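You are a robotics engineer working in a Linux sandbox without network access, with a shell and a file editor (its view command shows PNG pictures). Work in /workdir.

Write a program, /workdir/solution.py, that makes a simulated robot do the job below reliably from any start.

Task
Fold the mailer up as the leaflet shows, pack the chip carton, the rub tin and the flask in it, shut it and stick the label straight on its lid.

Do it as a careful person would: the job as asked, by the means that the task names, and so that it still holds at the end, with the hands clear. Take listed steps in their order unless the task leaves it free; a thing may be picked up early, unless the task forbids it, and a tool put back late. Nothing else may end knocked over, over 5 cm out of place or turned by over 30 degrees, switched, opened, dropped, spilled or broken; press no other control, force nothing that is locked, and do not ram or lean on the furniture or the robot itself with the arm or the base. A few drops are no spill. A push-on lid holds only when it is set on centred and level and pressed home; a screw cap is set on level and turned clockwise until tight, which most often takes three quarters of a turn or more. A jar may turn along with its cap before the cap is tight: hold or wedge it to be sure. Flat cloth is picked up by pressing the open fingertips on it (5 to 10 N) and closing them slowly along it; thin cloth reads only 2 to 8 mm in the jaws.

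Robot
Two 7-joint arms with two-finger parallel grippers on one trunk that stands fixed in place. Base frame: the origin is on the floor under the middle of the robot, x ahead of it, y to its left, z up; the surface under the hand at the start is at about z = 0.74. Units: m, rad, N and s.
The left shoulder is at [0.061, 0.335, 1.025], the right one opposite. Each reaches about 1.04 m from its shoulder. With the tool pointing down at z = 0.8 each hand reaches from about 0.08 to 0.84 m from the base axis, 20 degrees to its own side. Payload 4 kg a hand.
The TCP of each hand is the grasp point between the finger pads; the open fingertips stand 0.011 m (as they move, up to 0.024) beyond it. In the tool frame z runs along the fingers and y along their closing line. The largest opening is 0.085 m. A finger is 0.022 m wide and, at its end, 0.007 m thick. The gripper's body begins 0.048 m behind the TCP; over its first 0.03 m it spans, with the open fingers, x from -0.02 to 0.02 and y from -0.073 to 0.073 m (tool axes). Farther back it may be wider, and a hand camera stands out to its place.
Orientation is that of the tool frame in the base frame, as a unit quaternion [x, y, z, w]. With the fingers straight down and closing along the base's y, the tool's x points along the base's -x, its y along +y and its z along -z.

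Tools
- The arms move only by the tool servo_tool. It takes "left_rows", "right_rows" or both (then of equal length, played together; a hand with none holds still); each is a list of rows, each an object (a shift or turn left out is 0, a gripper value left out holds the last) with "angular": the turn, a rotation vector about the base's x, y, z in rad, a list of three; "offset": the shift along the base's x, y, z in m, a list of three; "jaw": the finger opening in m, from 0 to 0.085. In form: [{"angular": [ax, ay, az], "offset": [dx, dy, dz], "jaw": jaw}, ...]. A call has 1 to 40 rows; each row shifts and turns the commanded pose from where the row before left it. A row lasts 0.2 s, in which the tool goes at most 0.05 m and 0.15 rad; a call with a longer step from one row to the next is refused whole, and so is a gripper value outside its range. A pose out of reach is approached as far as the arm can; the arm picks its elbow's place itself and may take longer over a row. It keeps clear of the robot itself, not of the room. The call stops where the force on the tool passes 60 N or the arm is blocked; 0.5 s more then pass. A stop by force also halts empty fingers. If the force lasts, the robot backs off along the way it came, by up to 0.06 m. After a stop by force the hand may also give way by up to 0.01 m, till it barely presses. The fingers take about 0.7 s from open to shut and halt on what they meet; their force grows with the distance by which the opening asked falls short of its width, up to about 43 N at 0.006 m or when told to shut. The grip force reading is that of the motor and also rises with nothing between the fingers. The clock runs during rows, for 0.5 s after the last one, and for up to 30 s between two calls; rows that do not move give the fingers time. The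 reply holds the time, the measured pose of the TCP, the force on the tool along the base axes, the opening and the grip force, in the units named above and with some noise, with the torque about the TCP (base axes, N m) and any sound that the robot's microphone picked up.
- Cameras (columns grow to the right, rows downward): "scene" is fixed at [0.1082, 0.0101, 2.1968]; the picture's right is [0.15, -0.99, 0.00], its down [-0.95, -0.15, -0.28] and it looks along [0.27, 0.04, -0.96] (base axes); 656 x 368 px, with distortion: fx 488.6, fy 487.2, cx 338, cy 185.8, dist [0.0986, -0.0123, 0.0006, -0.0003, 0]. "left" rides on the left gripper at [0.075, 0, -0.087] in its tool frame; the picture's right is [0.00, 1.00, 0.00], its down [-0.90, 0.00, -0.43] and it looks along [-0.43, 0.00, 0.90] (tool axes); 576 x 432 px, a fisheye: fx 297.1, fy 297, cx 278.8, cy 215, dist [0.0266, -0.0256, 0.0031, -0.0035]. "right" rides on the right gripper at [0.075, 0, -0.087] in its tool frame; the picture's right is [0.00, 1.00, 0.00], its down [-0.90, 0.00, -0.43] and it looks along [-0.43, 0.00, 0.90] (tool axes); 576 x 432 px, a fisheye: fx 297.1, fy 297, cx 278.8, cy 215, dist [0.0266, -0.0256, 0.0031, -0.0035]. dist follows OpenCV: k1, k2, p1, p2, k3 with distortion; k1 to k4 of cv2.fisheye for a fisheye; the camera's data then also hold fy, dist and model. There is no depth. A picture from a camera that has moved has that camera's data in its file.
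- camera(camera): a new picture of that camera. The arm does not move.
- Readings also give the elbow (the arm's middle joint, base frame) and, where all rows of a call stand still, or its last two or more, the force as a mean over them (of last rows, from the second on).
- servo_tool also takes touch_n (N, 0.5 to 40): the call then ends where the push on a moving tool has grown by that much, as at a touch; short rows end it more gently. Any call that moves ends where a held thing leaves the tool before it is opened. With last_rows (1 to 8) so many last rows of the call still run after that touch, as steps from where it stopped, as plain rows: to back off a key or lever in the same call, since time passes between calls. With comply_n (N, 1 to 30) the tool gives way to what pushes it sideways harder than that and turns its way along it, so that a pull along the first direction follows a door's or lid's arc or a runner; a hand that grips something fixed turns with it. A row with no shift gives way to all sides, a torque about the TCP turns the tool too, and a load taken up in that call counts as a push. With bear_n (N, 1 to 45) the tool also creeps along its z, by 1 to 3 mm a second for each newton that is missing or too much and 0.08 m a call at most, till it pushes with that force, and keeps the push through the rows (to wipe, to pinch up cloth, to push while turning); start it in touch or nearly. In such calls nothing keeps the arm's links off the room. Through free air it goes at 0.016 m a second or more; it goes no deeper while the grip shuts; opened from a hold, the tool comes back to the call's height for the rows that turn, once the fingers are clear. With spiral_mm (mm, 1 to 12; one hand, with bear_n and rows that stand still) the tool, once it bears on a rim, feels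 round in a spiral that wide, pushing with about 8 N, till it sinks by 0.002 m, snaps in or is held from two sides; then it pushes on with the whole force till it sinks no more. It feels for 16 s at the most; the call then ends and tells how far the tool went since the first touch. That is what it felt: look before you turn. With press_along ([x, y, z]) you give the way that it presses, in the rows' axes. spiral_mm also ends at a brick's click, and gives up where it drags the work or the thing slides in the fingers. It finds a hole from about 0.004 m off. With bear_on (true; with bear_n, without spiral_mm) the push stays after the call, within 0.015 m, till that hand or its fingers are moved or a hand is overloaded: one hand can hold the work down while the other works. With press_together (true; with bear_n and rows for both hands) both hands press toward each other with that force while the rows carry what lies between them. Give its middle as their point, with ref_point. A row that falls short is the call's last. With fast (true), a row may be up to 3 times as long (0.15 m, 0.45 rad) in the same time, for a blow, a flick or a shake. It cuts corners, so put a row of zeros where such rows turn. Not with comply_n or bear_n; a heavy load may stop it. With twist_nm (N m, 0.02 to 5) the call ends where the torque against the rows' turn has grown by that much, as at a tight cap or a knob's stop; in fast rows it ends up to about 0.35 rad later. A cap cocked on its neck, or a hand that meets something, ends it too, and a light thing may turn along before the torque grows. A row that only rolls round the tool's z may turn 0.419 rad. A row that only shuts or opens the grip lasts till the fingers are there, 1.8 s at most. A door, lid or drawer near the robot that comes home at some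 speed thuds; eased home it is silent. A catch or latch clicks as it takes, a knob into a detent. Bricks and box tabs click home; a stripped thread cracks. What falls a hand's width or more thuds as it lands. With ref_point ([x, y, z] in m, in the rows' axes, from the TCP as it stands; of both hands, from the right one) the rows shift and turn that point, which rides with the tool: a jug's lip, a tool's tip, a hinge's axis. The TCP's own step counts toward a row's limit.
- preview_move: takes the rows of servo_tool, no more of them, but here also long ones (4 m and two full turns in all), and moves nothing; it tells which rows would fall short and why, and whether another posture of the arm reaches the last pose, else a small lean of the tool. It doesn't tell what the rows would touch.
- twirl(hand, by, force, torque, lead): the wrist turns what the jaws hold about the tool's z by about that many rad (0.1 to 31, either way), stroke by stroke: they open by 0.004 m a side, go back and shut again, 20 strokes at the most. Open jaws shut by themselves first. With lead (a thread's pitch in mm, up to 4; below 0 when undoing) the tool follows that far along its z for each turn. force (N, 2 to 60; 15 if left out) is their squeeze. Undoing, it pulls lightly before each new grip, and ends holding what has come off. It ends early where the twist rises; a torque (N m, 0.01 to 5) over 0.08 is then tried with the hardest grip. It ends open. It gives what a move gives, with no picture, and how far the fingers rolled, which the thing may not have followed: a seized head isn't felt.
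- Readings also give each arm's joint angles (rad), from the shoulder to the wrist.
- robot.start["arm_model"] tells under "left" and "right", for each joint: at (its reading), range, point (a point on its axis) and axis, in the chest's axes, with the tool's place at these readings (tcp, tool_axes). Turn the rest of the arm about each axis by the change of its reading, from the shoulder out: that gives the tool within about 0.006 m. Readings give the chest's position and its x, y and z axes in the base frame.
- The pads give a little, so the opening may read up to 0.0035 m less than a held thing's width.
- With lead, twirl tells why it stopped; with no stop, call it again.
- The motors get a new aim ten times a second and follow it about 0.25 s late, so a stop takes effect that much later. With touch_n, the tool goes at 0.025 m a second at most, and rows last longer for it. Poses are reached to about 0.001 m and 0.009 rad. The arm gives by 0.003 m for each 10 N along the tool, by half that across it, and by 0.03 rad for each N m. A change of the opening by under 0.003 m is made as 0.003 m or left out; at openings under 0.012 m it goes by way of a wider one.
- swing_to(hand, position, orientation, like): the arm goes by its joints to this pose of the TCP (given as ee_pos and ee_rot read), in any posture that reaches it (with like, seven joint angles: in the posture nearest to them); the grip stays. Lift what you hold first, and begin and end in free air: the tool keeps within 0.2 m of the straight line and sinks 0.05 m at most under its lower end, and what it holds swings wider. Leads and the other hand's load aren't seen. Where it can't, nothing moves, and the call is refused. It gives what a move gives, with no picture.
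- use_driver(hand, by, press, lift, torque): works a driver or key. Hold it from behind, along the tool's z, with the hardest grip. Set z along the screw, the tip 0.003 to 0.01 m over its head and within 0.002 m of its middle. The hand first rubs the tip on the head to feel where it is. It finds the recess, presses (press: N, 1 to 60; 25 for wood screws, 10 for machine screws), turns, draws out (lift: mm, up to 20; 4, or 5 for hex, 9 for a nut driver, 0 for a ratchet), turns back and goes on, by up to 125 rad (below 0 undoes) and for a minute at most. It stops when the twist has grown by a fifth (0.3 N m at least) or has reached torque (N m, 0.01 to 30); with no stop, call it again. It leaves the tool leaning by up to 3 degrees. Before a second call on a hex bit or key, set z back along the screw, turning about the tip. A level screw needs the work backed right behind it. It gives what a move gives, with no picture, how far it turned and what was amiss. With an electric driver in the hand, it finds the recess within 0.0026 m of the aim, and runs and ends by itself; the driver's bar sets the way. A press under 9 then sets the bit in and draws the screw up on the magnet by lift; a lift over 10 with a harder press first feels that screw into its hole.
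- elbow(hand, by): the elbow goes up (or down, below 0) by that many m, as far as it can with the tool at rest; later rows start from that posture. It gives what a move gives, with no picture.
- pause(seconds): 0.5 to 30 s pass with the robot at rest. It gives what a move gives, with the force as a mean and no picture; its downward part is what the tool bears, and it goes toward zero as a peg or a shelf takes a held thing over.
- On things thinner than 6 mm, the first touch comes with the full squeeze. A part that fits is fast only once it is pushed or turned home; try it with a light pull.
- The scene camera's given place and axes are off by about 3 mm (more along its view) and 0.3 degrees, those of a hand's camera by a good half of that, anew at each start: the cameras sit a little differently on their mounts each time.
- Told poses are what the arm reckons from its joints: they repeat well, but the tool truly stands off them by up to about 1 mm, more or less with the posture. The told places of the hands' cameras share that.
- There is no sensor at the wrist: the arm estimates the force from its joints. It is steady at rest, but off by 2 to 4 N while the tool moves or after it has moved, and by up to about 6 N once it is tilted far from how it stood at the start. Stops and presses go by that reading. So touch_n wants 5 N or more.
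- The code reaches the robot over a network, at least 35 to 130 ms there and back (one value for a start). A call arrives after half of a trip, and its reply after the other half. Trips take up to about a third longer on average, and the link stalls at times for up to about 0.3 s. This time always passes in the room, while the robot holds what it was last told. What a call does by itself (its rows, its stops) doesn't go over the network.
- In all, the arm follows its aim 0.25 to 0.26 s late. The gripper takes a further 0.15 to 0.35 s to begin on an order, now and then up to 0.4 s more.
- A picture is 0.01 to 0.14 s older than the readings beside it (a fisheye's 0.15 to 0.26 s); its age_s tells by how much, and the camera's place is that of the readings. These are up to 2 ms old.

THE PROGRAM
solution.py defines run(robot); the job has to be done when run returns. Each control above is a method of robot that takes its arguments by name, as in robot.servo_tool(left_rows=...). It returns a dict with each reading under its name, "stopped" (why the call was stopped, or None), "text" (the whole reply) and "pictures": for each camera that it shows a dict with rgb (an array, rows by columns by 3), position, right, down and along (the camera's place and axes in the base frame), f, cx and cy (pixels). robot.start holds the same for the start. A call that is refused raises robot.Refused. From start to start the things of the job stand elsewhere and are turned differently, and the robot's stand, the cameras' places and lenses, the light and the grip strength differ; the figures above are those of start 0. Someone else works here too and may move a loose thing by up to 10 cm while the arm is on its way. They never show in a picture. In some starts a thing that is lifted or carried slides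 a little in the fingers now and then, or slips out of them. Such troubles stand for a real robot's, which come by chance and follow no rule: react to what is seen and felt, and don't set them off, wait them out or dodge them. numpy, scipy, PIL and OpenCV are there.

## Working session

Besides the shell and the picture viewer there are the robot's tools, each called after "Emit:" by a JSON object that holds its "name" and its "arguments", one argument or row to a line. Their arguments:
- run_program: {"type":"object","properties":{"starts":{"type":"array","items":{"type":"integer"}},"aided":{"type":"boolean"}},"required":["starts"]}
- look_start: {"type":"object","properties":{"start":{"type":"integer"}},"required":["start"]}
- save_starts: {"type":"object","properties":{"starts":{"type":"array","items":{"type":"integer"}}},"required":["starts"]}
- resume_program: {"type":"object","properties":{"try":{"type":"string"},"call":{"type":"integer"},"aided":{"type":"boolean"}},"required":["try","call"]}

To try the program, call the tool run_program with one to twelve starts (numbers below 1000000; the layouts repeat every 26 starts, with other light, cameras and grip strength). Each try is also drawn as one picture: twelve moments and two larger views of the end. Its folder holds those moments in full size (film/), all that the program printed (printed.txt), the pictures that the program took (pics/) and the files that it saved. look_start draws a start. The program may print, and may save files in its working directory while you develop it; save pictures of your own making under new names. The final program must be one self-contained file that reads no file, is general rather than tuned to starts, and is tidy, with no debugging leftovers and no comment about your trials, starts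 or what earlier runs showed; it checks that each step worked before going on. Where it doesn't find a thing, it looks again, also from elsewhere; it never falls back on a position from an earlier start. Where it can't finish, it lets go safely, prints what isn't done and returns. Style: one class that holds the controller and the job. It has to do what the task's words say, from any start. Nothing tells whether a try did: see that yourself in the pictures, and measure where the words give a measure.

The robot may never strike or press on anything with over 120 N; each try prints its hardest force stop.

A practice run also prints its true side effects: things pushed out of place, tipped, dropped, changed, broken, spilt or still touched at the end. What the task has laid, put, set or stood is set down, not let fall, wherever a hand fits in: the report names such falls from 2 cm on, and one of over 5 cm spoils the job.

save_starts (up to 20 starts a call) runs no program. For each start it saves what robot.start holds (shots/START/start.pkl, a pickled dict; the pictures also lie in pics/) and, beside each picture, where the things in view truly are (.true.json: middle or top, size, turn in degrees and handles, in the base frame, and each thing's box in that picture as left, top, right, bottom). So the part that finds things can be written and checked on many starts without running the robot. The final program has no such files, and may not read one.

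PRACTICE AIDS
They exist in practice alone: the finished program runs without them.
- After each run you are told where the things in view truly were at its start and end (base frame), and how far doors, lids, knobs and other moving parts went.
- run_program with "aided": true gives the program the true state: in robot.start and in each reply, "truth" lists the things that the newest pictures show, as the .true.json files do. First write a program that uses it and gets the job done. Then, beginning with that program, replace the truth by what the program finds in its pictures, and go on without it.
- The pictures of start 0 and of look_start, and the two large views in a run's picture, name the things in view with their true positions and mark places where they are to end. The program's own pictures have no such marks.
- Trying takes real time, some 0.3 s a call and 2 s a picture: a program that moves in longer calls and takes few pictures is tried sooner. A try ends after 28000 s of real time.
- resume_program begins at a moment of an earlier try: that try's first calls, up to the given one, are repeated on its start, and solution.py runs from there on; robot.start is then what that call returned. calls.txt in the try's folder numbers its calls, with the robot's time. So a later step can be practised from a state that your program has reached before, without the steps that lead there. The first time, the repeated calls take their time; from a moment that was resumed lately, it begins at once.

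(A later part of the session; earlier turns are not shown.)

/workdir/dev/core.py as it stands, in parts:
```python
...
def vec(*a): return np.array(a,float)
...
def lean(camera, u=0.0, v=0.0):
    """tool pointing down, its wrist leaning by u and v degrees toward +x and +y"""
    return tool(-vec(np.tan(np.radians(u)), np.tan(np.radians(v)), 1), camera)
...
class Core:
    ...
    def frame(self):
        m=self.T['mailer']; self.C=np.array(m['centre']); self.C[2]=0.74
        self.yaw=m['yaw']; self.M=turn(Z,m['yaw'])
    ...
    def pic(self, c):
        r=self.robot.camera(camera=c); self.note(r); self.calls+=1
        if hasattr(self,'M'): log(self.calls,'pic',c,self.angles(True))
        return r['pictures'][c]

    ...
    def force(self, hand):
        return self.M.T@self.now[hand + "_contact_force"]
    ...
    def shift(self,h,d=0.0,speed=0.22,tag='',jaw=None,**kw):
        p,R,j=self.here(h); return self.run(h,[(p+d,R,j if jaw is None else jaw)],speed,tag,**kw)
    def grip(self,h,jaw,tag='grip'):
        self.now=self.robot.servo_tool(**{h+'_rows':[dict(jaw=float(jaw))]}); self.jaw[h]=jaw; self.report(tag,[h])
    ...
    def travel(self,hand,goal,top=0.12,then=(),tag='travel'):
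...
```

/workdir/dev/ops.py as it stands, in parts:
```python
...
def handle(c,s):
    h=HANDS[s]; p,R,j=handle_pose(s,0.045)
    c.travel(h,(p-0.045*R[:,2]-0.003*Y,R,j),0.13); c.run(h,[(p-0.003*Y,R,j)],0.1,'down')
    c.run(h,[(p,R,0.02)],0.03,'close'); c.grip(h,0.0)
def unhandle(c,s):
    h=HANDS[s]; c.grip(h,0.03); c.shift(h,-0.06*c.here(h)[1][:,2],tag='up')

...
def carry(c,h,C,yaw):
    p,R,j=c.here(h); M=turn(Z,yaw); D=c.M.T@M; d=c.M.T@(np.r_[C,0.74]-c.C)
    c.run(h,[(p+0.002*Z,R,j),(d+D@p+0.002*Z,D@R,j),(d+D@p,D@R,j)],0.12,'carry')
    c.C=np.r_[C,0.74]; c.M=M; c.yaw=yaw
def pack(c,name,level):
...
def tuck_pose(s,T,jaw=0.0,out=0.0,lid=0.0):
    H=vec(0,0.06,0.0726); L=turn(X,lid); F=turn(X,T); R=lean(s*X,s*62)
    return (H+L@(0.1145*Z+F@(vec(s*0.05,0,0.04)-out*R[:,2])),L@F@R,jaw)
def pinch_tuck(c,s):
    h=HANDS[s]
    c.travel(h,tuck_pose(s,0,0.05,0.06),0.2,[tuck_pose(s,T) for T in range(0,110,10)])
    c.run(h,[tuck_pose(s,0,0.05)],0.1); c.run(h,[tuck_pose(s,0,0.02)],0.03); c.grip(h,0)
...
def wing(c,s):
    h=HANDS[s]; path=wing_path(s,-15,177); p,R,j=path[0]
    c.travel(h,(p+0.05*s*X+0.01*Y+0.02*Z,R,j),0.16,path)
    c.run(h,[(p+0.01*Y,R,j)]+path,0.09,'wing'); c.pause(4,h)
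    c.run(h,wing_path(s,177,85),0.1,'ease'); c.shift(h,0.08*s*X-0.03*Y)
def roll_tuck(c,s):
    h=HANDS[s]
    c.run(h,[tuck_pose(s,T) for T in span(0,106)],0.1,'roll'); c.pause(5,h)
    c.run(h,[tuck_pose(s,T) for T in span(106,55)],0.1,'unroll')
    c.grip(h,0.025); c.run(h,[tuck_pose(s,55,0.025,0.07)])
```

```bash
cd /workdir && cat dev/ops.py && tail -30 solution.py && cat dev/L dev/mk.sh
```

```text
nan=np.nan
def onface(hinge,out,up,angle,reach,R,shape=SHUT,gap=0.0015):
    """tip place at which the shape touches the underside of a flap turned from out toward up"""
    e=out*cosd(angle)+up*sind(angle); n=out*sind(angle)-up*cosd(angle)
    return hinge+reach*e+(gap+(shape@R.T@-n).max())*n

def prise(c,h,hinge,out,length,R,push,to=44,top=0.1):
    back=(SHUT[SHUT[:,2]==0]@R.T@-out).max()
    def P(a,press): return (hinge+(length-press)*(out*cosd(a)+Z*sind(a))+back*out+z0*Z,R,0.0)
    z0=0.006; c.travel(h,P(0,-0.006),top); c.sync(h); zero=c.force(h)
    z0=-0.0008; press=0.003
    c.run(h,[P(0,-0.006),P(0,press)],0.03,'press')
    for _ in range(4):
        lack=push-(c.force(h)-zero)@out
        if lack<1.5: break
        press+=min(0.004,lack/2200); c.run(h,[P(0,press)],0.03,'press')
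    c.run(h,[P(a,press) for a in span(2,to,4)],0.04,'prise')
    c.run(h,[P(a,press) for a in span(to,to/2,5)]+[P(to/2,-0.014)],0.06,'off')

def shove_path(hinge,out,reach,R,a0,a1):
    return [(onface(hinge,out,Z,a,reach,R(a)),R(a),0.0) for a in span(a0,a1)]

def overfold(c,h,hinge,out,R,a0,goal=161):
    c.run(h,shove_path(hinge,out,0.06,R,a0,158),0.08,'shove'); a=158; marks=np.arange(130,181)
    for _ in range(12):
        heights=[onface(hinge,out,Z,m,0.06,R(m))[2] for m in marks]
        now=np.interp(-c.tip(h)[2],-np.array(heights),marks); log('   at %.1f'%now)
        if now>goal-1: break
        if a-now<10 and a<goal+9:
            a=min(goal+9,a+max(1.5,11-(a-now))); c.run(h,shove_path(hinge,out,0.06,R,a,a),0.03,'more')
        else: c.pause(1,h)
    c.run(h,shove_path(hinge,out,0.06,R,goal+2,goal+2),0.03,'less'); c.pause(2,h)
    c.run(h,shove_path(hinge,out,0.06,R,goal,84),0.08,'back')

def front1(c):
    c.hold('right',0.03,0.035,lean(-Y,0,12),vec(0,4,32))
    hinge=vec(-0.015,-0.059,0.0)
    prise(c,'left',hinge-0.01*X,-Y,0.0703,lean(X,0,-3),13)
    R=lambda a: lean(X,0,np.interp(a,[20,90],[-25,-10]))
    path=shove_path(hinge+0.0015*Z,-Y,0.058,R,22,105)
    c.run('left',[(path[0][0]-0.02*Y,)+path[0][1:]]+path,0.08,'shove')
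    c.run('left',shove_path(hinge+0.0015*Z,-Y,0.058,R,105,45),0.1,'back')

def back1(c):
    h='left'; c.frame()
    prise(c,h,vec(-0.095,0.092,0),-X,0.054,lean(Y,-3,0),9)
    ear=lambda th,ep: turn(X,th)@turn(Y,ep)
    R0=tool(X*cosd(28)-Y*sind(28),Y); R=ear(0,55)@R0
    hinge=vec(-0.095,0.088,0.0015); e=lambda a: -X*cosd(a)+Z*sind(a)
    def P(a,d,j=0.03): return (hinge+0.054*e(a)-0.0015*e(a+90)-d*e(55)+e(145)*j/2,R,j)
    a=P(16,0.003)
    c.travel(h,(a[0]-0.012*X+0.03*Z,R,0.03),0)
    c.run(h,[(a[0]-0.012*X,R,0.03),a]+[P(16+39*t,0.003+0.025*t) for t in np.linspace(0,1,7)[1:]],0.06,'grab')
    c.run(h,[P(55,0.028,0.003)[:2]+(0.0,)],0.03,'pinch')
    c.unhold('right')
    c.hold('right',0.195,0.0,lean(X,10,0),vec(0,-3,34),top=0.06)
    H=vec(-0.095,0.059,0.0015); rel=ear(0,55).T@(c.here(h)[0]-H)
    def G(th,ep): return (H+ear(th,ep)@rel,ear(th,ep)@R0,0.0)
    ep=lambda th: np.interp(th,[20,85],[55,0])
    c.run(h,[G(t,ep(t)) for t in np.arange(5,126,5)],0.08,'stroke',spin=0.6)
    c.pause(2,h)
    c.run(h,[G(t,0) for t in np.arange(120,64,-5)],0.06,'back',spin=0.6)
    c.grip(h,0.03)
    c.shift(h,-c.here(h)[1][:,2]*0.07,tag='up')
    hinge=vec(0.01,0.059,0.0015)
    R=lambda a: lean(X,*np.interp(a,[90,135],[1,0])*vec(-30,25))
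    path=shove_path(hinge,Y,0.06,R,65,160); a=path[0]
    c.run(h,[(a[0]+0.06*Y-0.2*X,)+a[1:],(a[0]+0.06*Y,)+a[1:]],tag='behind')
    overfold(c,h,hinge,Y,R,65)
    p,R,j=c.here(h)
    c.run(h,[(p+0.03*Y,R,j),(p+0.03*Y-0.22*X,R,j),(vec(-0.24,-0.1,0.11),lean(X),j)],tag='away')

def front2(c):
    h='left'; hinge=vec(0.02,-0.059,0.0015); c.pic('scene'); c.frame()
    R=lambda a: lean(X,-10,np.interp(a,[50,90,130],[-20,-15,-10]))
    path=shove_path(hinge,-Y,0.06,R,35,160)
    c.travel(h,(path[0][0]-0.02*Y,)+path[0][1:],0.1)
    overfold(c,h,hinge,-Y,R,35)
    c.shift(h,0.06*Z)

def against(hinge,out,up,angle,length,overlap,R,shape=SHUT):
    """tip place at which the fingers touch the underside of a flap that is turned from out toward up"""
    e=out*cosd(angle)+up*sind(angle); n=out*sind(angle)-up*cosd(angle); f=-R[:,2]
    if f@n>=0 or f@e<0.3: return hinge+(length-overlap)*e+(0.0015+(shape@R.T@-n).max())*n
    g=unit(e*(f@e)+n*(f@n)); m=unit(n-g*(n@g)); edge=hinge+length*e+0.0015*n
    side=(shape@R.T@-m).max()
    return edge+side*m-g*min(overlap,(edge[2]+side*m[2]-0.005)/max(g[2],1e-6))

def handle_pose(s,jaw=0.0): return (vec(s*0.05,-0.0605,0.044),lean(s*X,s*20,-2),jaw)
def handle(c,s):
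    h=HANDS[s]; p,R,j=handle_pose(s,0.045)
    c.travel(h,(p-0.045*R[:,2]-0.003*Y,R,j),0.13); c.run(h,[(p-0.003*Y,R,j)],0.1,'down')
    c.run(h,[(p,R,0.02)],0.03,'close'); c.grip(h,0.0)
def unhandle(c,s):
    h=HANDS[s]; c.grip(h,0.03); c.shift(h,-0.06*c.here(h)[1][:,2],tag='up')

def back_ear_path(s,a0,a1):
    hinge=lambda a: vec(s*0.095,0.059,np.interp(a,[60,110],[0.015,0.03]))
    R=lambda a: lean(s*X,s*np.interp(a,[0,30,60,95,130,160],[40,42,45,32,15,5]),-np.interp(a,[-5,25,55,90,130,160],[-12,3,20,21,22,23]))
    return [(against(hinge(a),s*X,-Y,a,0.054,0.013,R(a)),R(a),0.0) for a in span(a0,a1,8)]
def front_ear_path(s,a0,a1):
    hinge=vec(s*0.095,-0.059,0.036)
    R=lambda a: lean(-Y,s*np.interp(a,[0,90,160],[5,8,5]),np.interp(a,[0,45,130,160],[-8,0,6,8]))
    return [(against(hinge,s*X,Y,a,0.054,0.013,R(a)),R(a),0.0) for a in span(a0,a1,8)]
def ears(c,s,to=158):
    h=HANDS[s]
    path=back_ear_path(s,-55,to); p,R,j=path[0]
    c.travel(h,(p+0.06*s*X+0.02*Y+0.03*Z,R,j),0.12,path)
    c.run(h,[(p+0.02*Y,R,j)]+path,0.09,'back ear'); c.pause(4,h)
    c.run(h,back_ear_path(s,to,75),0.1,'ease')
    path=front_ear_path(s,-55,to); p,R,j=path[0]
    c.shift(h,0.07*Z); c.travel(h,(p-0.01*Y,R,j),0.1,path)
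    c.run(h,path,0.09,'front ear'); c.pause(4,h)
    c.run(h,front_ear_path(s,to,75),0.1,'ease')

def fork(hinge,out,up,angle,length,overlap,R,toward,jaw):
    """pose in which the finger that is away from toward touches the underside of the flap"""
    k=np.sign(R[:,1]@toward); y=k*R[:,1]
    return against(hinge,out,up,angle,length,overlap,R,FINGER*[1,-k,1]),y
def chain_angles(t):
    a=np.interp(t,[0,20,60,115],[0,8,35,90]); b=np.interp(t,[0,20,60,115,180,254],[0,10,17,20,52,86]); return a,b,t-a-b
def chain_path(s,t0,t1):
    out=s*X; path=[]; e=lambda a: out*cosd(a)+Z*sind(a)
    for t in span(t0,t1,5):
        a,b,_=chain_angles(t); hinge=vec(s*0.0983,0,0.0015)+0.071*e(a)+0.0069*e(a+b)
        k=np.interp(t,[20,60,110,150,205,250],[30,30,20,12,10,-11]); R=lean(-Y,s*k,-6)
        reach=np.interp(t,[90,125,170,250],[0.048,0.057,0.057,0.051])
        pad,y=fork(hinge,out,Z,t,0.0683,0.0683-reach,R,out,0)
        jaw=(np.interp(t,[170,195],[0.108,0.1008])-0.037*sind(min(k,0))-s*pad[0])/(y@out)*np.interp(t,[135,172],[0,1])
        path.append((pad+y*jaw/2,R,max(jaw,0)))
    return path
def lift_chain(c,s):
    h=HANDS[s]; out=s*X; hinge=vec(s*0.0983,0,0.0015)
    def P(a,press=None,dz=0):
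        if press is None: press=np.interp(a,[0,8,20,45],[0.003,0.004,0.008,0.011])
        k=np.interp(a,[3,14],[2,30]); R=lean(-Y,s*k,-6); f=out*sind(k)+Z*cosd(k); m=out*cosd(k)-Z*sind(k)
        return (hinge+(0.1462-press)*(out*cosd(a)+Z*sind(a))+0.006*m-np.interp(a,[5,20],[0.0021,0.004])*f+dz*Z,R,0.0)
    c.travel(h,P(0,-0.007,0.006),0.1,[P(a) for a in (0,10,20,45)]+chain_path(s,20,250))
    c.run(h,[P(0,-0.007),P(0)],0.03,'press')
    c.run(h,[P(a) for a in span(1,14,1.5)],0.04,'prise')
    c.run(h,[P(a) for a in span(16,28,3)],0.06,'prise')
    c.run(h,[P(a) for a in span(30,48,3)],0.06,'prise')
    c.run(h,[P(a) for a in span(45,22,5)]+[P(22,-0.02)],0.08,'off')
def roll_chain(c,s):
    h=HANDS[s]; p,R,j=chain_path(s,20,21)[0]
    c.run(h,[(p+0.02*s*X+0.01*Z,R,j),(p+0.02*s*X,R,j)],0.1,'behind')
    c.run(h,chain_path(s,20,135),0.1,'roll')
    for a,b in ((135,175),(175,215),(215,250)): c.run(h,chain_path(s,a,b),0.04,'roll')
    seat(c,s)

def clamp(s,k,jaw,z=0.059,ask=None):
    """fork round the side wall, the outer pad's heel on its outside, the wrist leaning outward by k"""
    R=lean(-Y,s*k,-6); y=R[:,1]*np.sign(R[0,1]*s)
    return (vec(s*0.0998,0,z)+0.037*R[:,2]-y*jaw/2,R,jaw if ask is None else ask)
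def seat(c,s):
    h=HANDS[s]
    c.run(h,[clamp(s,-11+7*t,0.033-0.015*t,ask=0.031-0.019*t) for t in np.linspace(0,1,7)],0.03,'close')
    c.run(h,[clamp(s,-4+4*t,0.018-0.008*t,ask=0.012-0.012*t) for t in np.linspace(0,1,5)],0.03,'close')
    c.shift(h,-0.019*Z,0.02,'drag'); c.shift(h,0.01*Z,0.03)
    c.grip(h,0.025); c.shift(h,0.09*Z)
def carry(c,h,C,yaw):
    p,R,j=c.here(h); M=turn(Z,yaw); D=c.M.T@M; d=c.M.T@(np.r_[C,0.74]-c.C)
    c.run(h,[(p+0.002*Z,R,j),(d+D@p+0.002*Z,D@R,j),(d+D@p,D@R,j)],0.12,'carry')
    c.C=np.r_[C,0.74]; c.M=M; c.yaw=yaw
def pack(c,name,level):
    h='left'; t=c.T[name]; p=c.M.T@(np.array(t['centre'])-c.C); a=np.radians(t['yaw']-c.yaw); size=t['size']
    if size[0]<size[1]: a+=np.pi/2
    w=min(size[:2]); e=vec(np.cos(a),np.sin(a),0)
    if e@(-Y-0.6*X)<0: e=-e
    R=lean(e); j=w+0.024; p=p*[1,1,0]+0.008*e
    c.travel(h,(p+0.04*Z,R,j),0.12); c.run(h,[(p+0.002*Z,R,j)],0.1); z0=c.force(h)
    c.grip(h,w-0.005); c.shift(h,0.03*Z,0.1); c.pause(1,h); c.pic(h)
    R=lean(-Y); c.travel(h,(vec(0,-0.004,0.09),R,w-0.005),0.095)
    c.run(h,[(vec(0,-0.004,0.012+level),R,w-0.005)],0.1)
    c.shift(h,-0.015*Z,0.02,touch_n=6); c.grip(h,w+0.012); c.shift(h,0.11*Z)

def tuck_pose(s,T,jaw=0.0,out=0.0,lid=0.0):
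    H=vec(0,0.06,0.0726); L=turn(X,lid); F=turn(X,T); R=lean(s*X,s*62)
    return (H+L@(0.1145*Z+F@(vec(s*0.05,0,0.04)-out*R[:,2])),L@F@R,jaw)
def pinch_tuck(c,s):
    h=HANDS[s]
    c.travel(h,tuck_pose(s,0,0.05,0.06),0.2,[tuck_pose(s,T) for T in range(0,110,10)])
    c.run(h,[tuck_pose(s,0,0.05)],0.1); c.run(h,[tuck_pose(s,0,0.02)],0.03); c.grip(h,0)
def wing_path(s,a0,a1):
    hinge=vec(s*0.087,0.06,0.138)
    R=lambda a: lean(s*X,s*np.interp(a,[0,60,100,140,175],[50,50,40,25,15]),-np.interp(a,[0,45,90,130,175],[-5,10,20,30,38]))
    return [(against(hinge,s*X,-Y,a,0.061,0.014,R(a)),R(a),0.0) for a in span(a0,a1,8)]
def wing(c,s):
    h=HANDS[s]; path=wing_path(s,-15,177); p,R,j=path[0]
    c.travel(h,(p+0.05*s*X+0.01*Y+0.02*Z,R,j),0.16,path)
    c.run(h,[(p+0.01*Y,R,j)]+path,0.09,'wing'); c.pause(4,h)
    c.run(h,wing_path(s,177,85),0.1,'ease'); c.shift(h,0.08*s*X-0.03*Y)
def roll_tuck(c,s):
    h=HANDS[s]
    c.run(h,[tuck_pose(s,T) for T in span(0,106)],0.1,'roll'); c.pause(5,h)
    c.run(h,[tuck_pose(s,T) for T in span(106,55)],0.1,'unroll')
    c.grip(h,0.025); c.run(h,[tuck_pose(s,55,0.025,0.07)])
    c.shift(h,-0.015*Z,0.02,touch_n=6); c.grip(h,w+0.012); c.shift(h,0.11*Z)

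def tuck_pose(s,T,jaw=0.0,out=0.0,lid=0.0):
    H=vec(0,0.06,0.0726); L=turn(X,lid); F=turn(X,T); R=lean(s*X,s*62)
    return (H+L@(0.1145*Z+F@(vec(s*0.05,0,0.04)-out*R[:,2])),L@F@R,jaw)
def pinch_tuck(c,s):
    h=HANDS[s]
    c.travel(h,tuck_pose(s,0,0.05,0.06),0.2,[tuck_pose(s,T) for T in range(0,110,10)])
    c.run(h,[tuck_pose(s,0,0.05)],0.1); c.run(h,[tuck_pose(s,0,0.02)],0.03); c.grip(h,0)
def wing_path(s,a0,a1):
    hinge=vec(s*0.087,0.06,0.138)
    R=lambda a: lean(s*X,s*np.interp(a,[0,60,100,140,175],[50,50,40,25,15]),-np.interp(a,[0,45,90,130,175],[-5,10,20,30,38]))
    return [(against(hinge,s*X,-Y,a,0.061,0.014,R(a)),R(a),0.0) for a in span(a0,a1,8)]
def wing(c,s):
    h=HANDS[s]; path=wing_path(s,-15,177); p,R,j=path[0]
    c.travel(h,(p+0.05*s*X+0.01*Y+0.02*Z,R,j),0.16,path)
    c.run(h,[(p+0.01*Y,R,j)]+path,0.09,'wing'); c.pause(4,h)
    c.run(h,wing_path(s,177,85),0.1,'ease'); c.shift(h,0.08*s*X-0.03*Y)
def roll_tuck(c,s):
    h=HANDS[s]
    c.run(h,[tuck_pose(s,T) for T in span(0,106)],0.1,'roll'); c.pause(5,h)
    c.run(h,[tuck_pose(s,T) for T in span(106,55)],0.1,'unroll')
    c.grip(h,0.025); c.run(h,[tuck_pose(s,55,0.025,0.07)])
def run(robot):
    c=Core(robot); c.pic('scene'); c.pic('left'); c.frame()
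    for i,n in enumerate(('chip carton','rub tin','flask')): log(c.T[n]); pack(c,n,0.016*i)
    c.pic('left'); c.travel('left',(vec(-0.24,-0.06,0.17),lean(-X),0.0),0.12); c.pic('scene'); c.frame()
    pinch_tuck(c,1); c.pic('right'); wing(c,-1); c.pic('left'); c.grip('right',0.03); c.run('right',[tuck_pose(1,0,0.03,0.09)])
    c.pic('scene'); c.frame()
    pinch_tuck(c,-1); c.pic('left'); wing(c,1); c.pic('right'); roll_tuck(c,-1); c.pic('left'); c.pic('scene')
#!/bin/bash
d=$(ls -d /workdir/runs/* | tail -${1:-1} | head -1); echo $d; cat $d/log.txt
#!/bin/bash
cat /workdir/dev/core.py /workdir/dev/ops.py - > /workdir/solution.py
```

Emit:
{"name": "resume_program", "arguments": {
  "try": "042_start17",
  "call": 165,
  "aided": true
}}

```text
start 17: the program crashed; ended at 469 s after 49 calls; force stops 0; side effects: wm box flap is still touched; wm box left dust is still touched; wm rub was dropped, not set down; rub tin was let fall 8 cm into its place; picture: runs/043_start17/film.png
truly, at the start (base frame, m): mailer middle [0.435, 0.029, 0.741], turned -86.0 degrees; chip carton middle [0.531, 0.374, 0.748], turned 33.0 degrees; mailer inside top [0.439, 0.03, 0.743], turned -86.0 degrees; rub tin middle [0.609, 0.51, 0.748], turned 135.0 degrees; flask middle [0.698, 0.334, 0.748], turned 78.0 degrees; label middle [0.462, -0.363, 0.815], turned -58.0 degrees; mailer left inner wall middle [0.419, 0.24, 0.741], turned to 0.0 degrees (shut 90.0, open 0.0); mailer left wall top middle [0.421, 0.202, 0.741], turned to 0.0 degrees (shut 90.0, open 0.0); mailer left outer wall middle [0.424, 0.163, 0.741], turned to -0.0 degrees (shut 90.0, open 0.0); mailer left back ear middle [0.518, 0.158, 0.741], turned to 0.0 degrees (shut 90.0, open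 0.0); mailer right outer wall middle [0.445, -0.104, 0.741], turned to -0.0 degrees (shut 90.0, open 0.0); mailer right wall top middle [0.448, -0.143, 0.741], turned to 0.0 degrees (shut 90.0, open 0.0); mailer right inner wall middle [0.451, -0.181, 0.741], turned to 0.0 degrees (shut 90.0, open 0.0); mailer right back ear middle [0.537, -0.085, 0.741], turned to 0.0 degrees (shut 90.0, open 0.0); mailer left front ear middle [0.333, 0.143, 0.741], turned to -0.0 degrees (shut 90.0, open 0.0); mailer right front ear middle [0.351, -0.099, 0.741], turned to -0.0 degrees (shut 90.0, open 0.0)
truly, at the end (base frame, m): mailer middle [0.377, -0.072, 0.743], turned -76.0 degrees; chip carton middle [0.449, 0.109, 0.748], turned 0.0 degrees; mailer inside top [0.38, -0.071, 0.745], turned -76.0 degrees; rub tin middle [0.598, 0.529, 0.748], turned 161.0 degrees; flask middle [0.45, 0.109, 0.764], turned 180.0 degrees; label middle [0.459, -0.366, 0.815], turned -55.0 degrees; mailer left lid wing middle [0.394, 0.039, 0.871], turned to 52.3 degrees (shut 90.0, open 0.0); mailer tuck flap middle [0.441, -0.056, 0.959], turned to 2.3 degrees (shut 90.0, open 0.0); mailer left wall top middle [0.356, 0.021, 0.815], turned to 81.9 degrees (shut 90.0, open 0.0); mailer right lid wing middle [0.465, -0.167, 0.87], turned to 0.1 degrees (shut 90.0, open 0.0); mailer left back ear middle [0.387, 0.028, 0.776], turned to 89.5 degrees (shut 90.0, open 0.0); mailer left outer wall middle [0.354, 0.024, 0.779], turned to 89.7 degrees (shut 90.0, open 0.0); mailer left inner wall middle [0.356, 0.017, 0.78], turned to 97.5 degrees (shut 90.0, open 0.0); mailer lid middle [0.438, -0.057, 0.87], turned to -1.4 degrees (shut 90.0, open 0.0); mailer left front ear middle [0.323, 0.013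, 0.779], turned to 89.5 degrees (shut 90.0, open 0.0); mailer right wall top middle [0.401, -0.164, 0.815], turned to 82.0 degrees (shut 90.0, open 0.0)
truly, parts that move: mailer left inner wall turns from 90 (shut) to 0 (open) degrees: 0 at the start, 0 to 97.6 on the way, 97.5 at the end; mailer left wall top turns from 90 (shut) to 0 (open) degrees: 0 at the start, 0 to 81.9 on the way, 81.9 at the end; mailer left outer wall turns from 90 (shut) to 0 (open) degrees: -0 at the start, -0 to 89.7 on the way, 89.7 at the end; mailer left back ear turns from 90 (shut) to 0 (open) degrees: 0 at the start, 0 to 89.5 on the way, 89.5 at the end; mailer right outer wall turns from 90 (shut) to 0 (open) degrees: -0 at the start, -0 to 90.3 on the way, 89.7 at the end; mailer right wall top turns from 90 (shut) to 0 (open) degrees: 0 at the start, 0 to 82 on the way, 82 at the end; mailer right inner wall turns from 90 (shut) to 0 (open) degrees: 0 at the start, 0 to 110.4 on the way, 97.4 at the end; mailer right back ear turns from 90 (shut) to 0 (open) degrees: 0 at the start, 0 to 90 on the way, 89.5 at the end
Traceback (most recent call last):
  File "solution.py", line 470, in run
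    pinch_tuck(c,1); c.pic('right'); wing(c,-1); c.pic('left'); c.grip('right',0.03); c.run('right',[tuck_pose(1,0,0.03,0.09)])
                                     ~~~~^^^^^^
  File "solution.py", line 459, in wing
    c.run(h,[(p+0.01*Y,R,j)]+path,0.09,'wing'); c.pause(4,h)
    ~~~~~^^^^^^^^^^^^^^^^^^^^^^^^^^^^^^^^^^^^^
  File "solution.py", line 175, in run
    def run(self,h,path,speed=0.22,tag='',**kw): return self.move({h:path},speed,tag=tag,**kw)
                                                        ~~~~~~~~~^^^^^^^^^^^^^^^^^^^^^^^^^^^^^
  File "solution.py", line 171, in move
    log(*[(h,self.now[h+'_joint angles']) for h in rows]); raise RuntimeError('reach')
                                                           ^^^^^^^^^^^^^^^^^^^^^^^^^^^
RuntimeError: reach
```

```bash
cd /workdir && dev/L
```

```text
/workdir/runs/043_start17
1 pic scene bw=89 fw=89 lbe=90 liw=98 low=90 lwt=82 rfe=90 riw=98 row=90 rwt=82
2 pic left bw=89 fw=89 lbe=90 liw=98 low=90 lwt=82 rfe=90 riw=98 row=90 rwt=82
{'name': 'chip carton', 'centre': [0.531, 0.374, 0.748], 'size': [0.095, 0.052, 0.016], 'yaw': 33.0, 'tilt': 0, 'foot_top_z': [0.74, 0.756]}
3 366s travel l(-261,79,41) e(-1,1,1) F(0,2,0) o76  | 
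   q -0.5,0.8,-0.6,1.8,0.6,0.8,2.1 sw26
4 366s  l(-261,79,3) e(-1,0,1) F(0,2,0) o76  | 
5 368s grip l(-261,79,1) e(-2,1,5) F(-1,0,7) o52 g12  | 
6 369s  l(-260,78,26) e(-1,0,1) F(-1,1,-2) o52 g12  | 
7 371s pause l(-260,79,27) e(-1,0,1) F(-1,1,-2) o52 g12  | 
8 pic left bw=89 fw=89 lbe=90 liw=98 low=90 lwt=82 rfe=90 riw=98 row=90 rwt=82
9 374s travel l(-0,-4,92) e(-0,-0,1) F(0,1,-0) o52 g11  | l=2 M(173,-59,0) y9 t0
   q -0.0,0.7,-0.8,1.8,0.6,0.9,2.0 sw30
10 375s  l(-0,-4,13) e(-0,-0,1) F(-1,0,-0) o52 g12  | llw=2 M(175,-61,0) y12 t0
11 377s  l(-0,-4,1) e(-0,0,3) F(-0,0,1) o52 g11 TOUCH | M(177,-61,0) y12 t0
12 378s grip l(-0,-4,3) e(0,0,-0) F(-0,0,0) o64  | M(177,-61,0) y12 t0
13 379s  l(-1,-4,113) e(-0,0,0) F(1,-0,-2) o64  | M(177,-61,0) y12 t0
{'name': 'rub tin', 'centre': [0.609, 0.51, 0.748], 'size': [0.091, 0.055, 0.016], 'yaw': 135.0, 'tilt': 0, 'foot_top_z': [0.74, 0.756]}
15 390s travel l(-405,156,40) e(1,-1,0) F(0,-1,-1) o79  | rbe=90 M(177,-61,0) y12 t0
   q -0.0,0.9,0.6,1.4,-0.5,1.0,-1.7 sw-23
16 391s  l(-404,156,2) e(1,-1,-0) F(1,1,-1) o79  | M(177,-61,0) y12 t0
17 393s grip l(-404,156,1) e(2,-1,6) F(4,-3,6) o55 g19  | M(177,-61,0) y12 t0
18 394s  l(-405,156,25) e(1,-1,0) F(2,1,-3) o55 g19  | M(177,-61,0) y12 t0
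19 395s pause l(-405,156,25) e(1,-1,-0) F(1,1,-3) o55 g19  | M(177,-61,0) y12 t0
20 pic left bw=90 fw=89 lbe=90? liw=98? llw=2? low=90? lwt=82? rbe=90 rfe=90 riw=97 row=90 rwt=82 M(177,-61,0) y12 t0
   resumed after: stopped in row 5 (left hand): the held thing left the tool; 
22 405s travel l(-1,-3,90) e(-1,1,-0) F(-1,1,-0) o50  | M(177,-61,0) y12 t0
   q -0.0,0.7,-0.8,1.8,0.7,0.9,2.0 sw31
23 407s  l(-1,-3,27) e(-1,1,-1) F(-1,1,-1) o50  | M(177,-61,0) y12 t0
24 408s  l(-1,-3,16) e(-1,1,3) F(-0,1,1) o50 TOUCH | M(177,-61,0) y12 t0
25 410s grip l(-1,-3,20) e(-0,-0,-0) F(1,1,-1) o67  | M(177,-61,0) y12 t0
26 411s  l(-1,-3,130) e(-1,-0,0) F(-1,0,-1) o67  | M(177,-61,0) y12 t0
{'name': 'flask', 'centre': [0.698, 0.334, 0.748], 'size': [0.099, 0.046, 0.016], 'yaw': 78.0, 'tilt': 0, 'foot_top_z': [0.74, 0.756]}
27 419s travel l(-233,253,41) e(-1,-1,1) F(-0,1,0) o70  | M(177,-61,0) y12 t0
   q 0.1,1.0,0.3,1.0,-0.3,1.1,-1.2 sw-11
28 420s  l(-232,252,1) e(-0,-2,-1) F(1,0,-1) o70  | M(177,-61,0) y12 t0
29 422s grip l(-233,253,1) e(-1,-1,4) F(1,-2,4) o46 g19  | M(177,-61,0) y12 t0
30 423s  l(-232,252,27) e(-0,-2,-0) F(0,0,-5) o46 g20  | M(177,-61,0) y12 t0
31 425s pause l(-232,252,26) e(-0,-2,-1) F(0,0,-5) o46 g19  | M(177,-61,0) y12 t0
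32 pic left bw=90 fw=89 lbe=90? liw=98? llw=2? low=90? lwt=82? rbe=90 rfe=90 riw=97 row=90 rwt=82 M(177,-61,0) y12 t0
33 433s travel l(-1,-7,90) e(-1,-3,-1) F(-1,1,-1) o46 g19  | M(177,-61,0) y12 t0
   q -0.0,0.7,-0.9,1.8,0.7,0.9,2.0 sw32
34 434s  l(-1,-4,45) e(-1,0,0) F(0,-1,-1) o46 g19  | M(177,-61,0) y12 t0
35 436s  l(-0,-3,30) e(-0,1,0) F(1,-1,-1) o46 g19  | M(177,-61,0) y12 t0
36 437s grip l(-0,-3,32) e(-0,1,0) F(1,-1,0) o58  | M(177,-61,0) y12 t0
37 438s  l(-1,-3,143) e(-1,1,1) F(2,2,-2) o58  | M(177,-61,0) y12 t0
38 pic left bw=90 fw=89 lbe=90? liw=98? llw=2 low=90? lwt=82 rbe=90 rfe=90 riw=97 row=90 rwt=82 M(177,-61,0) y12 t0
39 446s travel l(-242,-58,169) e(-2,2,-1) F(1,1,-0)  | M(177,-61,0) y12 t0
   q 0.1,0.2,0.2,2.0,-0.0,0.9,-1.5 sw-1
40 pic scene bw=90 fw=89 lbe=90? liw=98? llw=2? low=90? lwt=82? rbe=90 rfe=90 riw=97 row=90 rwt=82 M(177,-61,0) y12 t0
41 449s travel r(103,60,255) e(0,-0,0) F(-1,-2,2) o50  | l=0 M(1,-0,0) y1 t0
   q -0.2,0.6,0.0,1.7,-0.9,1.5,-0.7 sw0
42 450s  r(50,60,227) e(-0,-0,-0) F(-1,-1,2) o50  | M(1,-0,0) y1 t0
43 452s  r(49,60,227) e(-1,0,-0) F(-1,-2,1) o20  | M(1,-0,0) y1 t0
44 453s grip r(49,60,227) e(-1,0,-0) F(-1,-2,1) o3 g27  | 
45 pic right bw=90 fw=89 lbe=90? liw=98? low=90? lwt=82? rbe=90 rfe=90 riw=97 row=90 rwt=82
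   cost 1.49, via rest 0.09 sw24
46 457s to rest l(-272,-37,169) e(-2,3,-1) F(-1,2,-1)  | M(0,2,1) y0 t0
47 462s swing l(-271,-39,171) e(-1,1,1) F(0,1,-2)  | M(0,2,1) y0 t0
48 465s travel l(-181,100,158) e(-0,1,0) F(-2,3,3)  | 
   q -0.9,1.0,-1.3,2.1,0.2,0.4,-2.0 sw56
49 469s wing l(-120,25,139) e(-93,-13,-2) F(-2,6,4)  left hand out of reach, approached as far as the arm can: row 15 (row 15: joint 4 at its end (1 is at the shoulder); short by 0.008 m and 0.052 rad) | fw=91 lfe=90 llw=52 tf=2 M(3,-9,2) y2 t2
('left', [-0.613, 0.84, -1.178, 2.534, -0.143, -0.396, -1.684])
```

View /workdir/runs/043_start17/film.png

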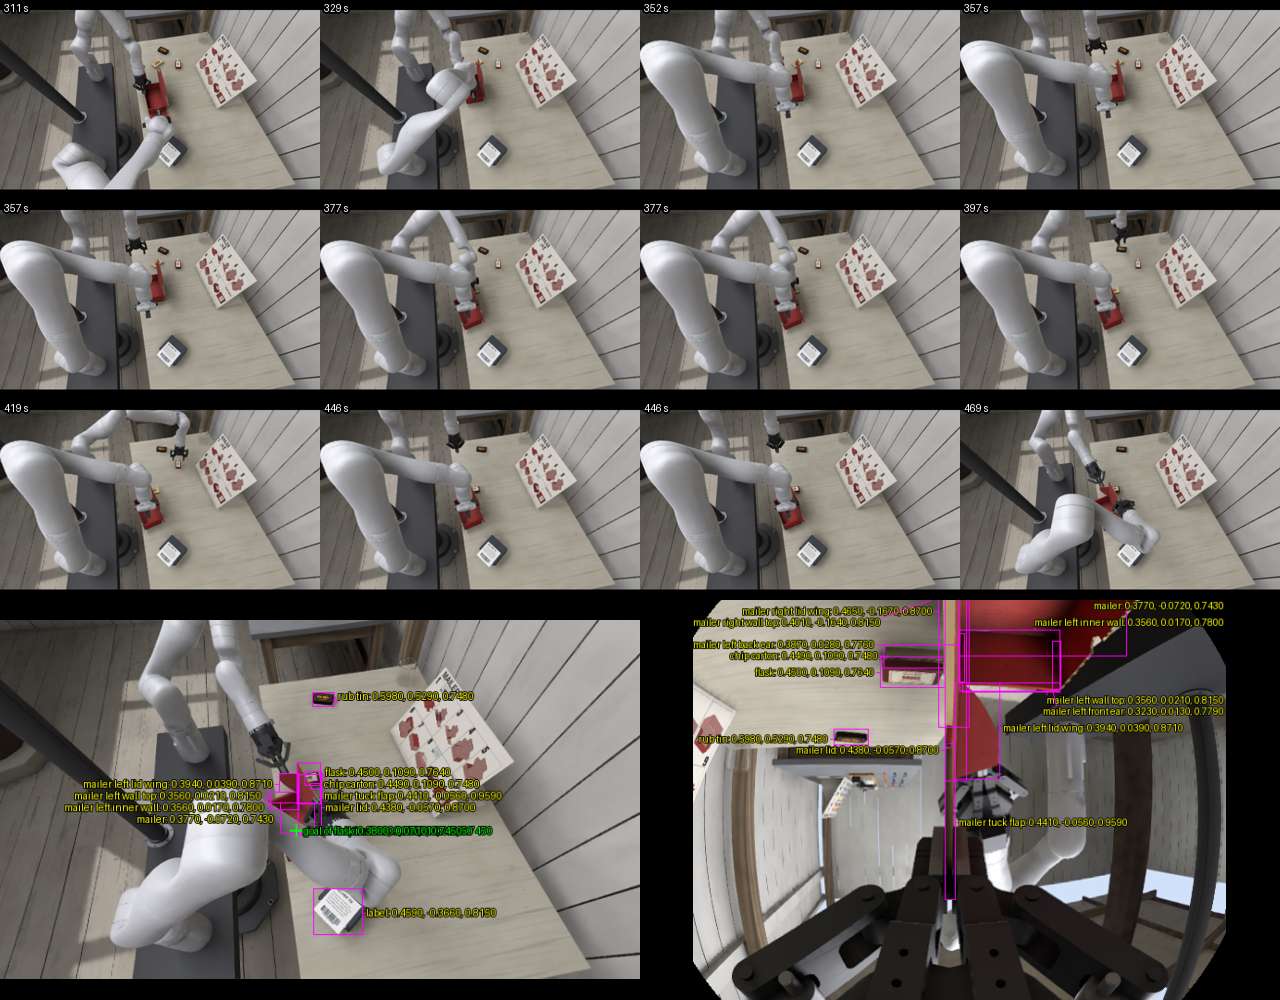

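```bash
cd /workdir && python - <<'E'
s=open('dev/ops.py').read()
a=s.index('def pack('); b=s.index('def tuck_pose')
s=s[:a]+'''def pack(c,name,level):
    h='left'; t=c.T[name]; p=c.M.T@(np.array(t['centre'])-c.C); a=np.radians(t['yaw']-c.yaw); size=t['size']
    if size[0]<size[1]: a+=np.pi/2
    w=min(size[:2]); e=vec(np.cos(a),np.sin(a),0)
    if e@(-Y+0.5*X)<0: e=-e
    R=lean(e); j=w+0.024; p=p*[1,1,0]+0.006*e
    c.travel(h,(p+0.04*Z,R,j),0.1); c.run(h,[(p+0.003*Z,R,j)],0.1); z0=c.force(h)
    j=w-0.008; c.grip(h,j); c.shift(h,0.03*Z,0.1)
    R=lean(-Y); c.travel(h,(vec(-0.2,-0.035,0.035),R,j),0.035)
    c.run(h,[(vec(-0.2,-0.035,0.088),R,j),(vec(0,-0.03,0.088),R,j),(vec(0,-0.005,0.088),R,j),(vec(0,-0.005,0.012+level),R,j)],0.15)
    c.shift(h,-0.015*Z,0.02,touch_n=6); c.grip(h,w+0.012)
    c.run(h,[(vec(0,-0.005,0.1),R,w+0.012),(vec(0,-0.03,0.1),R,w+0.012),(vec(-0.2,-0.035,0.1),R,w+0.012)])

'''+s[b:]
open('dev/ops.py','w').write(s)
E
dev/mk.sh <<'E'
def run(robot):
    c=Core(robot); c.pic('scene'); c.pic('left'); c.frame()
    handle(c,-1); carry(c,'left',(0.53,0.03),-90); unhandle(c,-1); c.pic('scene'); c.frame()
    c.travel('right',(vec(0.27,-0.1,0.2),lean(X),0.0),0.15)
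    c.run('left',[(vec(-0.2,-0.07,0.11),lean(-Y),0.05)])
    for i,n in enumerate(('chip carton','rub tin','flask')): pack(c,n,0.016*i)
    c.pic('left'); c.pic('scene'); c.frame()
    pinch_tuck(c,1); c.pic('right'); wing(c,-1); c.pic('left'); c.grip('right',0.03); c.run('right',[tuck_pose(1,0,0.03,0.09)])
    c.pic('scene'); c.frame()
    pinch_tuck(c,-1); c.pic('left'); wing(c,1); c.pic('right'); roll_tuck(c,-1); c.pic('left'); c.pic('scene')
E
cat dev/dry.py dev/clear.py
```

```text
"""runs solution.py against a kinematic stand-in to catch plain errors"""
import sys,pickle,json,os,numpy as np
from scipy.spatial.transform import Rotation as Rot
s=sys.argv[1] if len(sys.argv)>1 else '8'
src=open('/workdir/solution.py').read(); os.chdir('/tmp'); G={}; exec(compile(src,'solution.py','exec'),G)
class R:
    class Refused(Exception): pass
    def __init__(s_):
        st=pickle.load(open(f'/workdir/shots/{s}/start.pkl','rb')); T={}
        for c in ['scene','left','right']:
            for t in json.load(open(f'/workdir/shots/{s}/pics/000_{c}.true.json'))['things']: T[t['name']]=t
        st['truth']=list(T.values()); st['text']=''; st['stopped']=None; s_.start=st; s_.now=dict(st); s_.c=G['Core'].__new__(G['Core']); s_.c.model=st['arm_model']
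    def servo_tool(s_,**k):
        n=dict(s_.now)
        for h in ('left','right'):
            rows=k.get(h+'_rows') or []; p=np.array(n[h+'_ee_pos']); Rm=Rot.from_quat(n[h+'_ee_rot']); path=[]
            assert len(rows)<=40
            for r in rows:
                assert np.linalg.norm(r.get('offset',0))<=0.05 and 0<=r.get('jaw',0)<=0.085
                p=p+r.get('offset',0); Rm=Rot.from_rotvec(r.get('angular',[0,0,0]))*Rm; n[h+'_opening']=r.get('jaw',n[h+'_opening']); path.append((p,Rm.as_matrix(),0))
            if rows:
                q=s_.c.follow(h,path,n[h+'_joint angles']); n[h+'_joint angles']=q[-1]; n[h+'_ee_pos']=p; n[h+'_ee_rot']=Rm.as_quat(); m=len(rows)
                over=np.abs(q).max(0)-G['LIMITS']
                if over.max()>0: G['log']('   OVER',h,np.round(over,2))
        n['time']+=0.2*m+0.7; s_.now=n; return n
    def swing_to(s_,hand,position,orientation,like):
        n=dict(s_.now); n[hand+'_ee_pos']=position; n[hand+'_ee_rot']=orientation; n[hand+'_joint angles']=like; s_.now=n; return n
    def pause(s_,seconds): s_.now['time']+=seconds; return s_.now
    def camera(s_,camera): return s_.now
G['run'](R())
import os; _d=os.getcwd(); os.chdir('/tmp')
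exec(open('/workdir/dev/core.py').read()); exec(open('/workdir/dev/ops.py').read()); os.chdir(_d)
from scipy.spatial import cKDTree
from functools import lru_cache
def slab(z0,z1,x,y,step=0.003):
    """surface points; x(z),y(z) give intervals; z from the TCP"""
    pts=[]
    for z in np.linspace(z0,z1,int(abs(z1-z0)/step)+2):
        (a,b),(c,d)=x(z),y(z); xs=np.linspace(a,b,int((b-a)/step)+2); ys=np.linspace(c,d,int((d-c)/step)+2)
        g=np.array([(u,v,z) for u in xs for v in ys]); 
        pts.append(g if z in(z0,z1) else g[(g[:,0]==a)|(g[:,0]==b)|(g[:,1]==c)|(g[:,1]==d)])
    return np.vstack(pts)
def cyl(z0,z1,r): return np.array([(r*np.cos(a),r*np.sin(a),z) for z in np.arange(z1,z0,0.004) for a in np.arange(0,6.28,0.1)])
FIX={'body':np.vstack([cyl(-0.1,-0.31,0.045)[lambda: 0] if 0 else cyl(-0.13,-0.31,0.045),cyl(-0.085,-0.13,0.038)]),
 'box':slab(-0.082,-0.12,lambda z:(-0.055,-0.03),lambda z:(-0.02,0.02)),
 'cam':np.vstack([slab(-0.083,-0.115,lambda z:(0.068,0.1),lambda z:(-0.015,0.015)),slab(-0.13,-0.16,lambda z:(0.03,0.075),lambda z:(-0.045,0.045),0.005)])}
@lru_cache(None)
def gripper(j):
    t=tip_length(j); w=0.055+0.018*j/0.085; m=[1,-1,1]
    f=slab(t,t-0.037,lambda z:(-0.011,0.011),lambda z:(j/2,j/2+np.interp(t-z,[0,0.005],[0.007,0.012])),0.002)
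    xs=lambda z:np.interp(-z,[0.013,0.045,0.06],[0.013,0.015,0.019])*np.array([-1,1])
    l=slab(t-0.037,-0.085,xs,lambda z:(j/2*np.interp(-z,[0.037-t,0.048,0.0485],[1,0.4,0]),np.interp(-z,[0.037-t,0.058,0.075,0.085],[j/2+0.012,w,w,0.04])))
    return dict(FIX,f1=f,f2=f*m,link=np.vstack([l,l*m]))
RES=0.001; MAP={}
for n,p in PANELS.items():
    im=np.zeros((900,900),np.uint8); cv2.fillPoly(im,[np.round((np.array(p[3])+0.45)/RES*16).astype(np.int32)],1,shift=4)
    MAP[n]=cv2.distanceTransform(1-im,cv2.DIST_L2,5)*RES
def cloud(w):
    tip,R,j=w; p=tip-R[:,2]*tip_length(j); return {k:v@R.T+p for k,v in gripper(round(j,3)).items()}
def check(tag,path,angles,other=None,limit=0.006):
    """angles: dict or list of dicts"""
    worst={}
    tree=cKDTree(np.vstack(list(cloud(other).values()))) if other is not None else None
    for i,w in enumerate(path):
        F=fold(angles[i] if isinstance(angles,list) else angles)
        for part,pts in cloud(w).items():
            d={'table':pts[:,2].min()}
            if tree is not None: d['hand']=tree.query(pts[::5],distance_upper_bound=0.1)[0].min()-0.025
            for n,(R,t) in F.items():
                q=(pts-t)@R; ij=np.clip(np.round((q[:,:2]+0.45)/RES).astype(int),0,899)
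                a=MAP[n][ij[:,1],ij[:,0]]; b=np.abs(q[:,2]-0.0015)-0.0015
                inside=a==0
                x=np.where(inside,b,np.hypot(a,np.maximum(b,0))).min()
                if x<0 and inside.any():
                    near=np.hypot(a,b)<0.004; x=-min(0.0015+0*x,1)-0.001*(inside&(b<0.001)).sum()**0.5*0 if (q[inside&(b<0.004),2]>0.003).any() and (q[inside&(b<0.004),2]<0).any() else x
                d[n]=x
            for n,x in d.items():
                if x<limit: worst.setdefault((part,n),[]).append((x,i))
    print(tag,len(path),'; '.join('%s/%s %.0f@%d(%d-%d)'%(a,b,min(v)[0]*1000,min(v)[1],v[0][1],v[-1][1]) for (a,b),v in worst.items()))
```

Emit:
{"name": "resume_program", "arguments": {
  "try": "042_start17",
  "call": 165,
  "aided": true
}}

```text
start 17: the program ran to its end; ended at 534 s after 79 calls; force stops 0; side effects: none; picture: runs/044_start17/film.png
truly, at the start (base frame, m): mailer middle [0.435, 0.029, 0.741], turned -86.0 degrees; chip carton middle [0.531, 0.374, 0.748], turned 33.0 degrees; mailer inside top [0.439, 0.03, 0.743], turned -86.0 degrees; rub tin middle [0.609, 0.51, 0.748], turned 135.0 degrees; flask middle [0.698, 0.334, 0.748], turned 78.0 degrees; label middle [0.462, -0.363, 0.815], turned -58.0 degrees; mailer left inner wall middle [0.419, 0.24, 0.741], turned to 0.0 degrees (shut 90.0, open 0.0); mailer left wall top middle [0.421, 0.202, 0.741], turned to 0.0 degrees (shut 90.0, open 0.0); mailer left outer wall middle [0.424, 0.163, 0.741], turned to -0.0 degrees (shut 90.0, open 0.0); mailer left back ear middle [0.518, 0.158, 0.741], turned to 0.0 degrees (shut 90.0, open 0.0); mailer right outer wall middle [0.445, -0.104, 0.741], turned to -0.0 degrees (shut 90.0, open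 0.0); mailer right wall top middle [0.448, -0.143, 0.741], turned to 0.0 degrees (shut 90.0, open 0.0); mailer right inner wall middle [0.451, -0.181, 0.741], turned to 0.0 degrees (shut 90.0, open 0.0); mailer right back ear middle [0.537, -0.085, 0.741], turned to 0.0 degrees (shut 90.0, open 0.0); mailer left front ear middle [0.333, 0.143, 0.741], turned to -0.0 degrees (shut 90.0, open 0.0); mailer right front ear middle [0.351, -0.099, 0.741], turned to -0.0 degrees (shut 90.0, open 0.0)
truly, at the end (base frame, m): mailer middle [0.545, 0.03, 0.741], turned -90.0 degrees; chip carton middle [0.544, 0.028, 0.751], turned 0.0 degrees; mailer inside top [0.549, 0.03, 0.743], turned -90.0 degrees; rub tin middle [0.543, 0.029, 0.767], turned -180.0 degrees; flask middle [0.546, 0.028, 0.783], turned 1.0 degrees; label middle [0.459, -0.366, 0.815], turned -55.0 degrees; mailer left lid wing middle [0.574, 0.112, 0.869], turned to 100.4 degrees (shut 90.0, open 0.0); mailer right lid wing middle [0.574, -0.052, 0.869], turned to 99.6 degrees (shut 90.0, open 0.0); mailer right wall top middle [0.545, -0.065, 0.813], turned to 81.9 degrees (shut 90.0, open 0.0); mailer tuck flap middle [0.573, 0.03, 0.947], turned to 49.2 degrees (shut 90.0, open 0.0); mailer right front ear middle [0.512, -0.065, 0.776], turned to 89.5 degrees (shut 90.0, open 0.0); mailer right outer wall middle [0.545, -0.068, 0.777], turned to 89.7 degrees (shut 90.0, open 0.0); mailer right inner wall middle [0.545, -0.061, 0.778], turned to 97.4 degrees (shut 90.0, open 0.0); mailer left wall top middle [0.545, 0.125, 0.813], turned to 81.9 degrees (shut 90.0, open 0.0); mailer lid middle [0.6, 0.03, 0.87], turned to 1.5 degrees (shut 90.0, open 0.0); mailer left outer wall middle [0.545, 0.129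, 0.777], turned to 89.7 degrees (shut 90.0, open 0.0)
truly, parts that move: mailer left inner wall turns from 90 (shut) to 0 (open) degrees: 0 at the start, 0 to 97.6 on the way, 97.5 at the end; mailer left wall top turns from 90 (shut) to 0 (open) degrees: 0 at the start, 0 to 81.9 on the way, 81.9 at the end; mailer left outer wall turns from 90 (shut) to 0 (open) degrees: -0 at the start, -0 to 89.7 on the way, 89.7 at the end; mailer left back ear turns from 90 (shut) to 0 (open) degrees: 0 at the start, 0 to 89.5 on the way, 89.5 at the end; mailer right outer wall turns from 90 (shut) to 0 (open) degrees: -0 at the start, -0 to 89.7 on the way, 89.7 at the end; mailer right wall top turns from 90 (shut) to 0 (open) degrees: 0 at the start, 0 to 81.9 on the way, 81.9 at the end; mailer right inner wall turns from 90 (shut) to 0 (open) degrees: 0 at the start, 0 to 97.6 on the way, 97.4 at the end; mailer right back ear turns from 90 (shut) to 0 (open) degrees: 0 at the start, 0 to 89.5 on the way, 89.5 at the end
```

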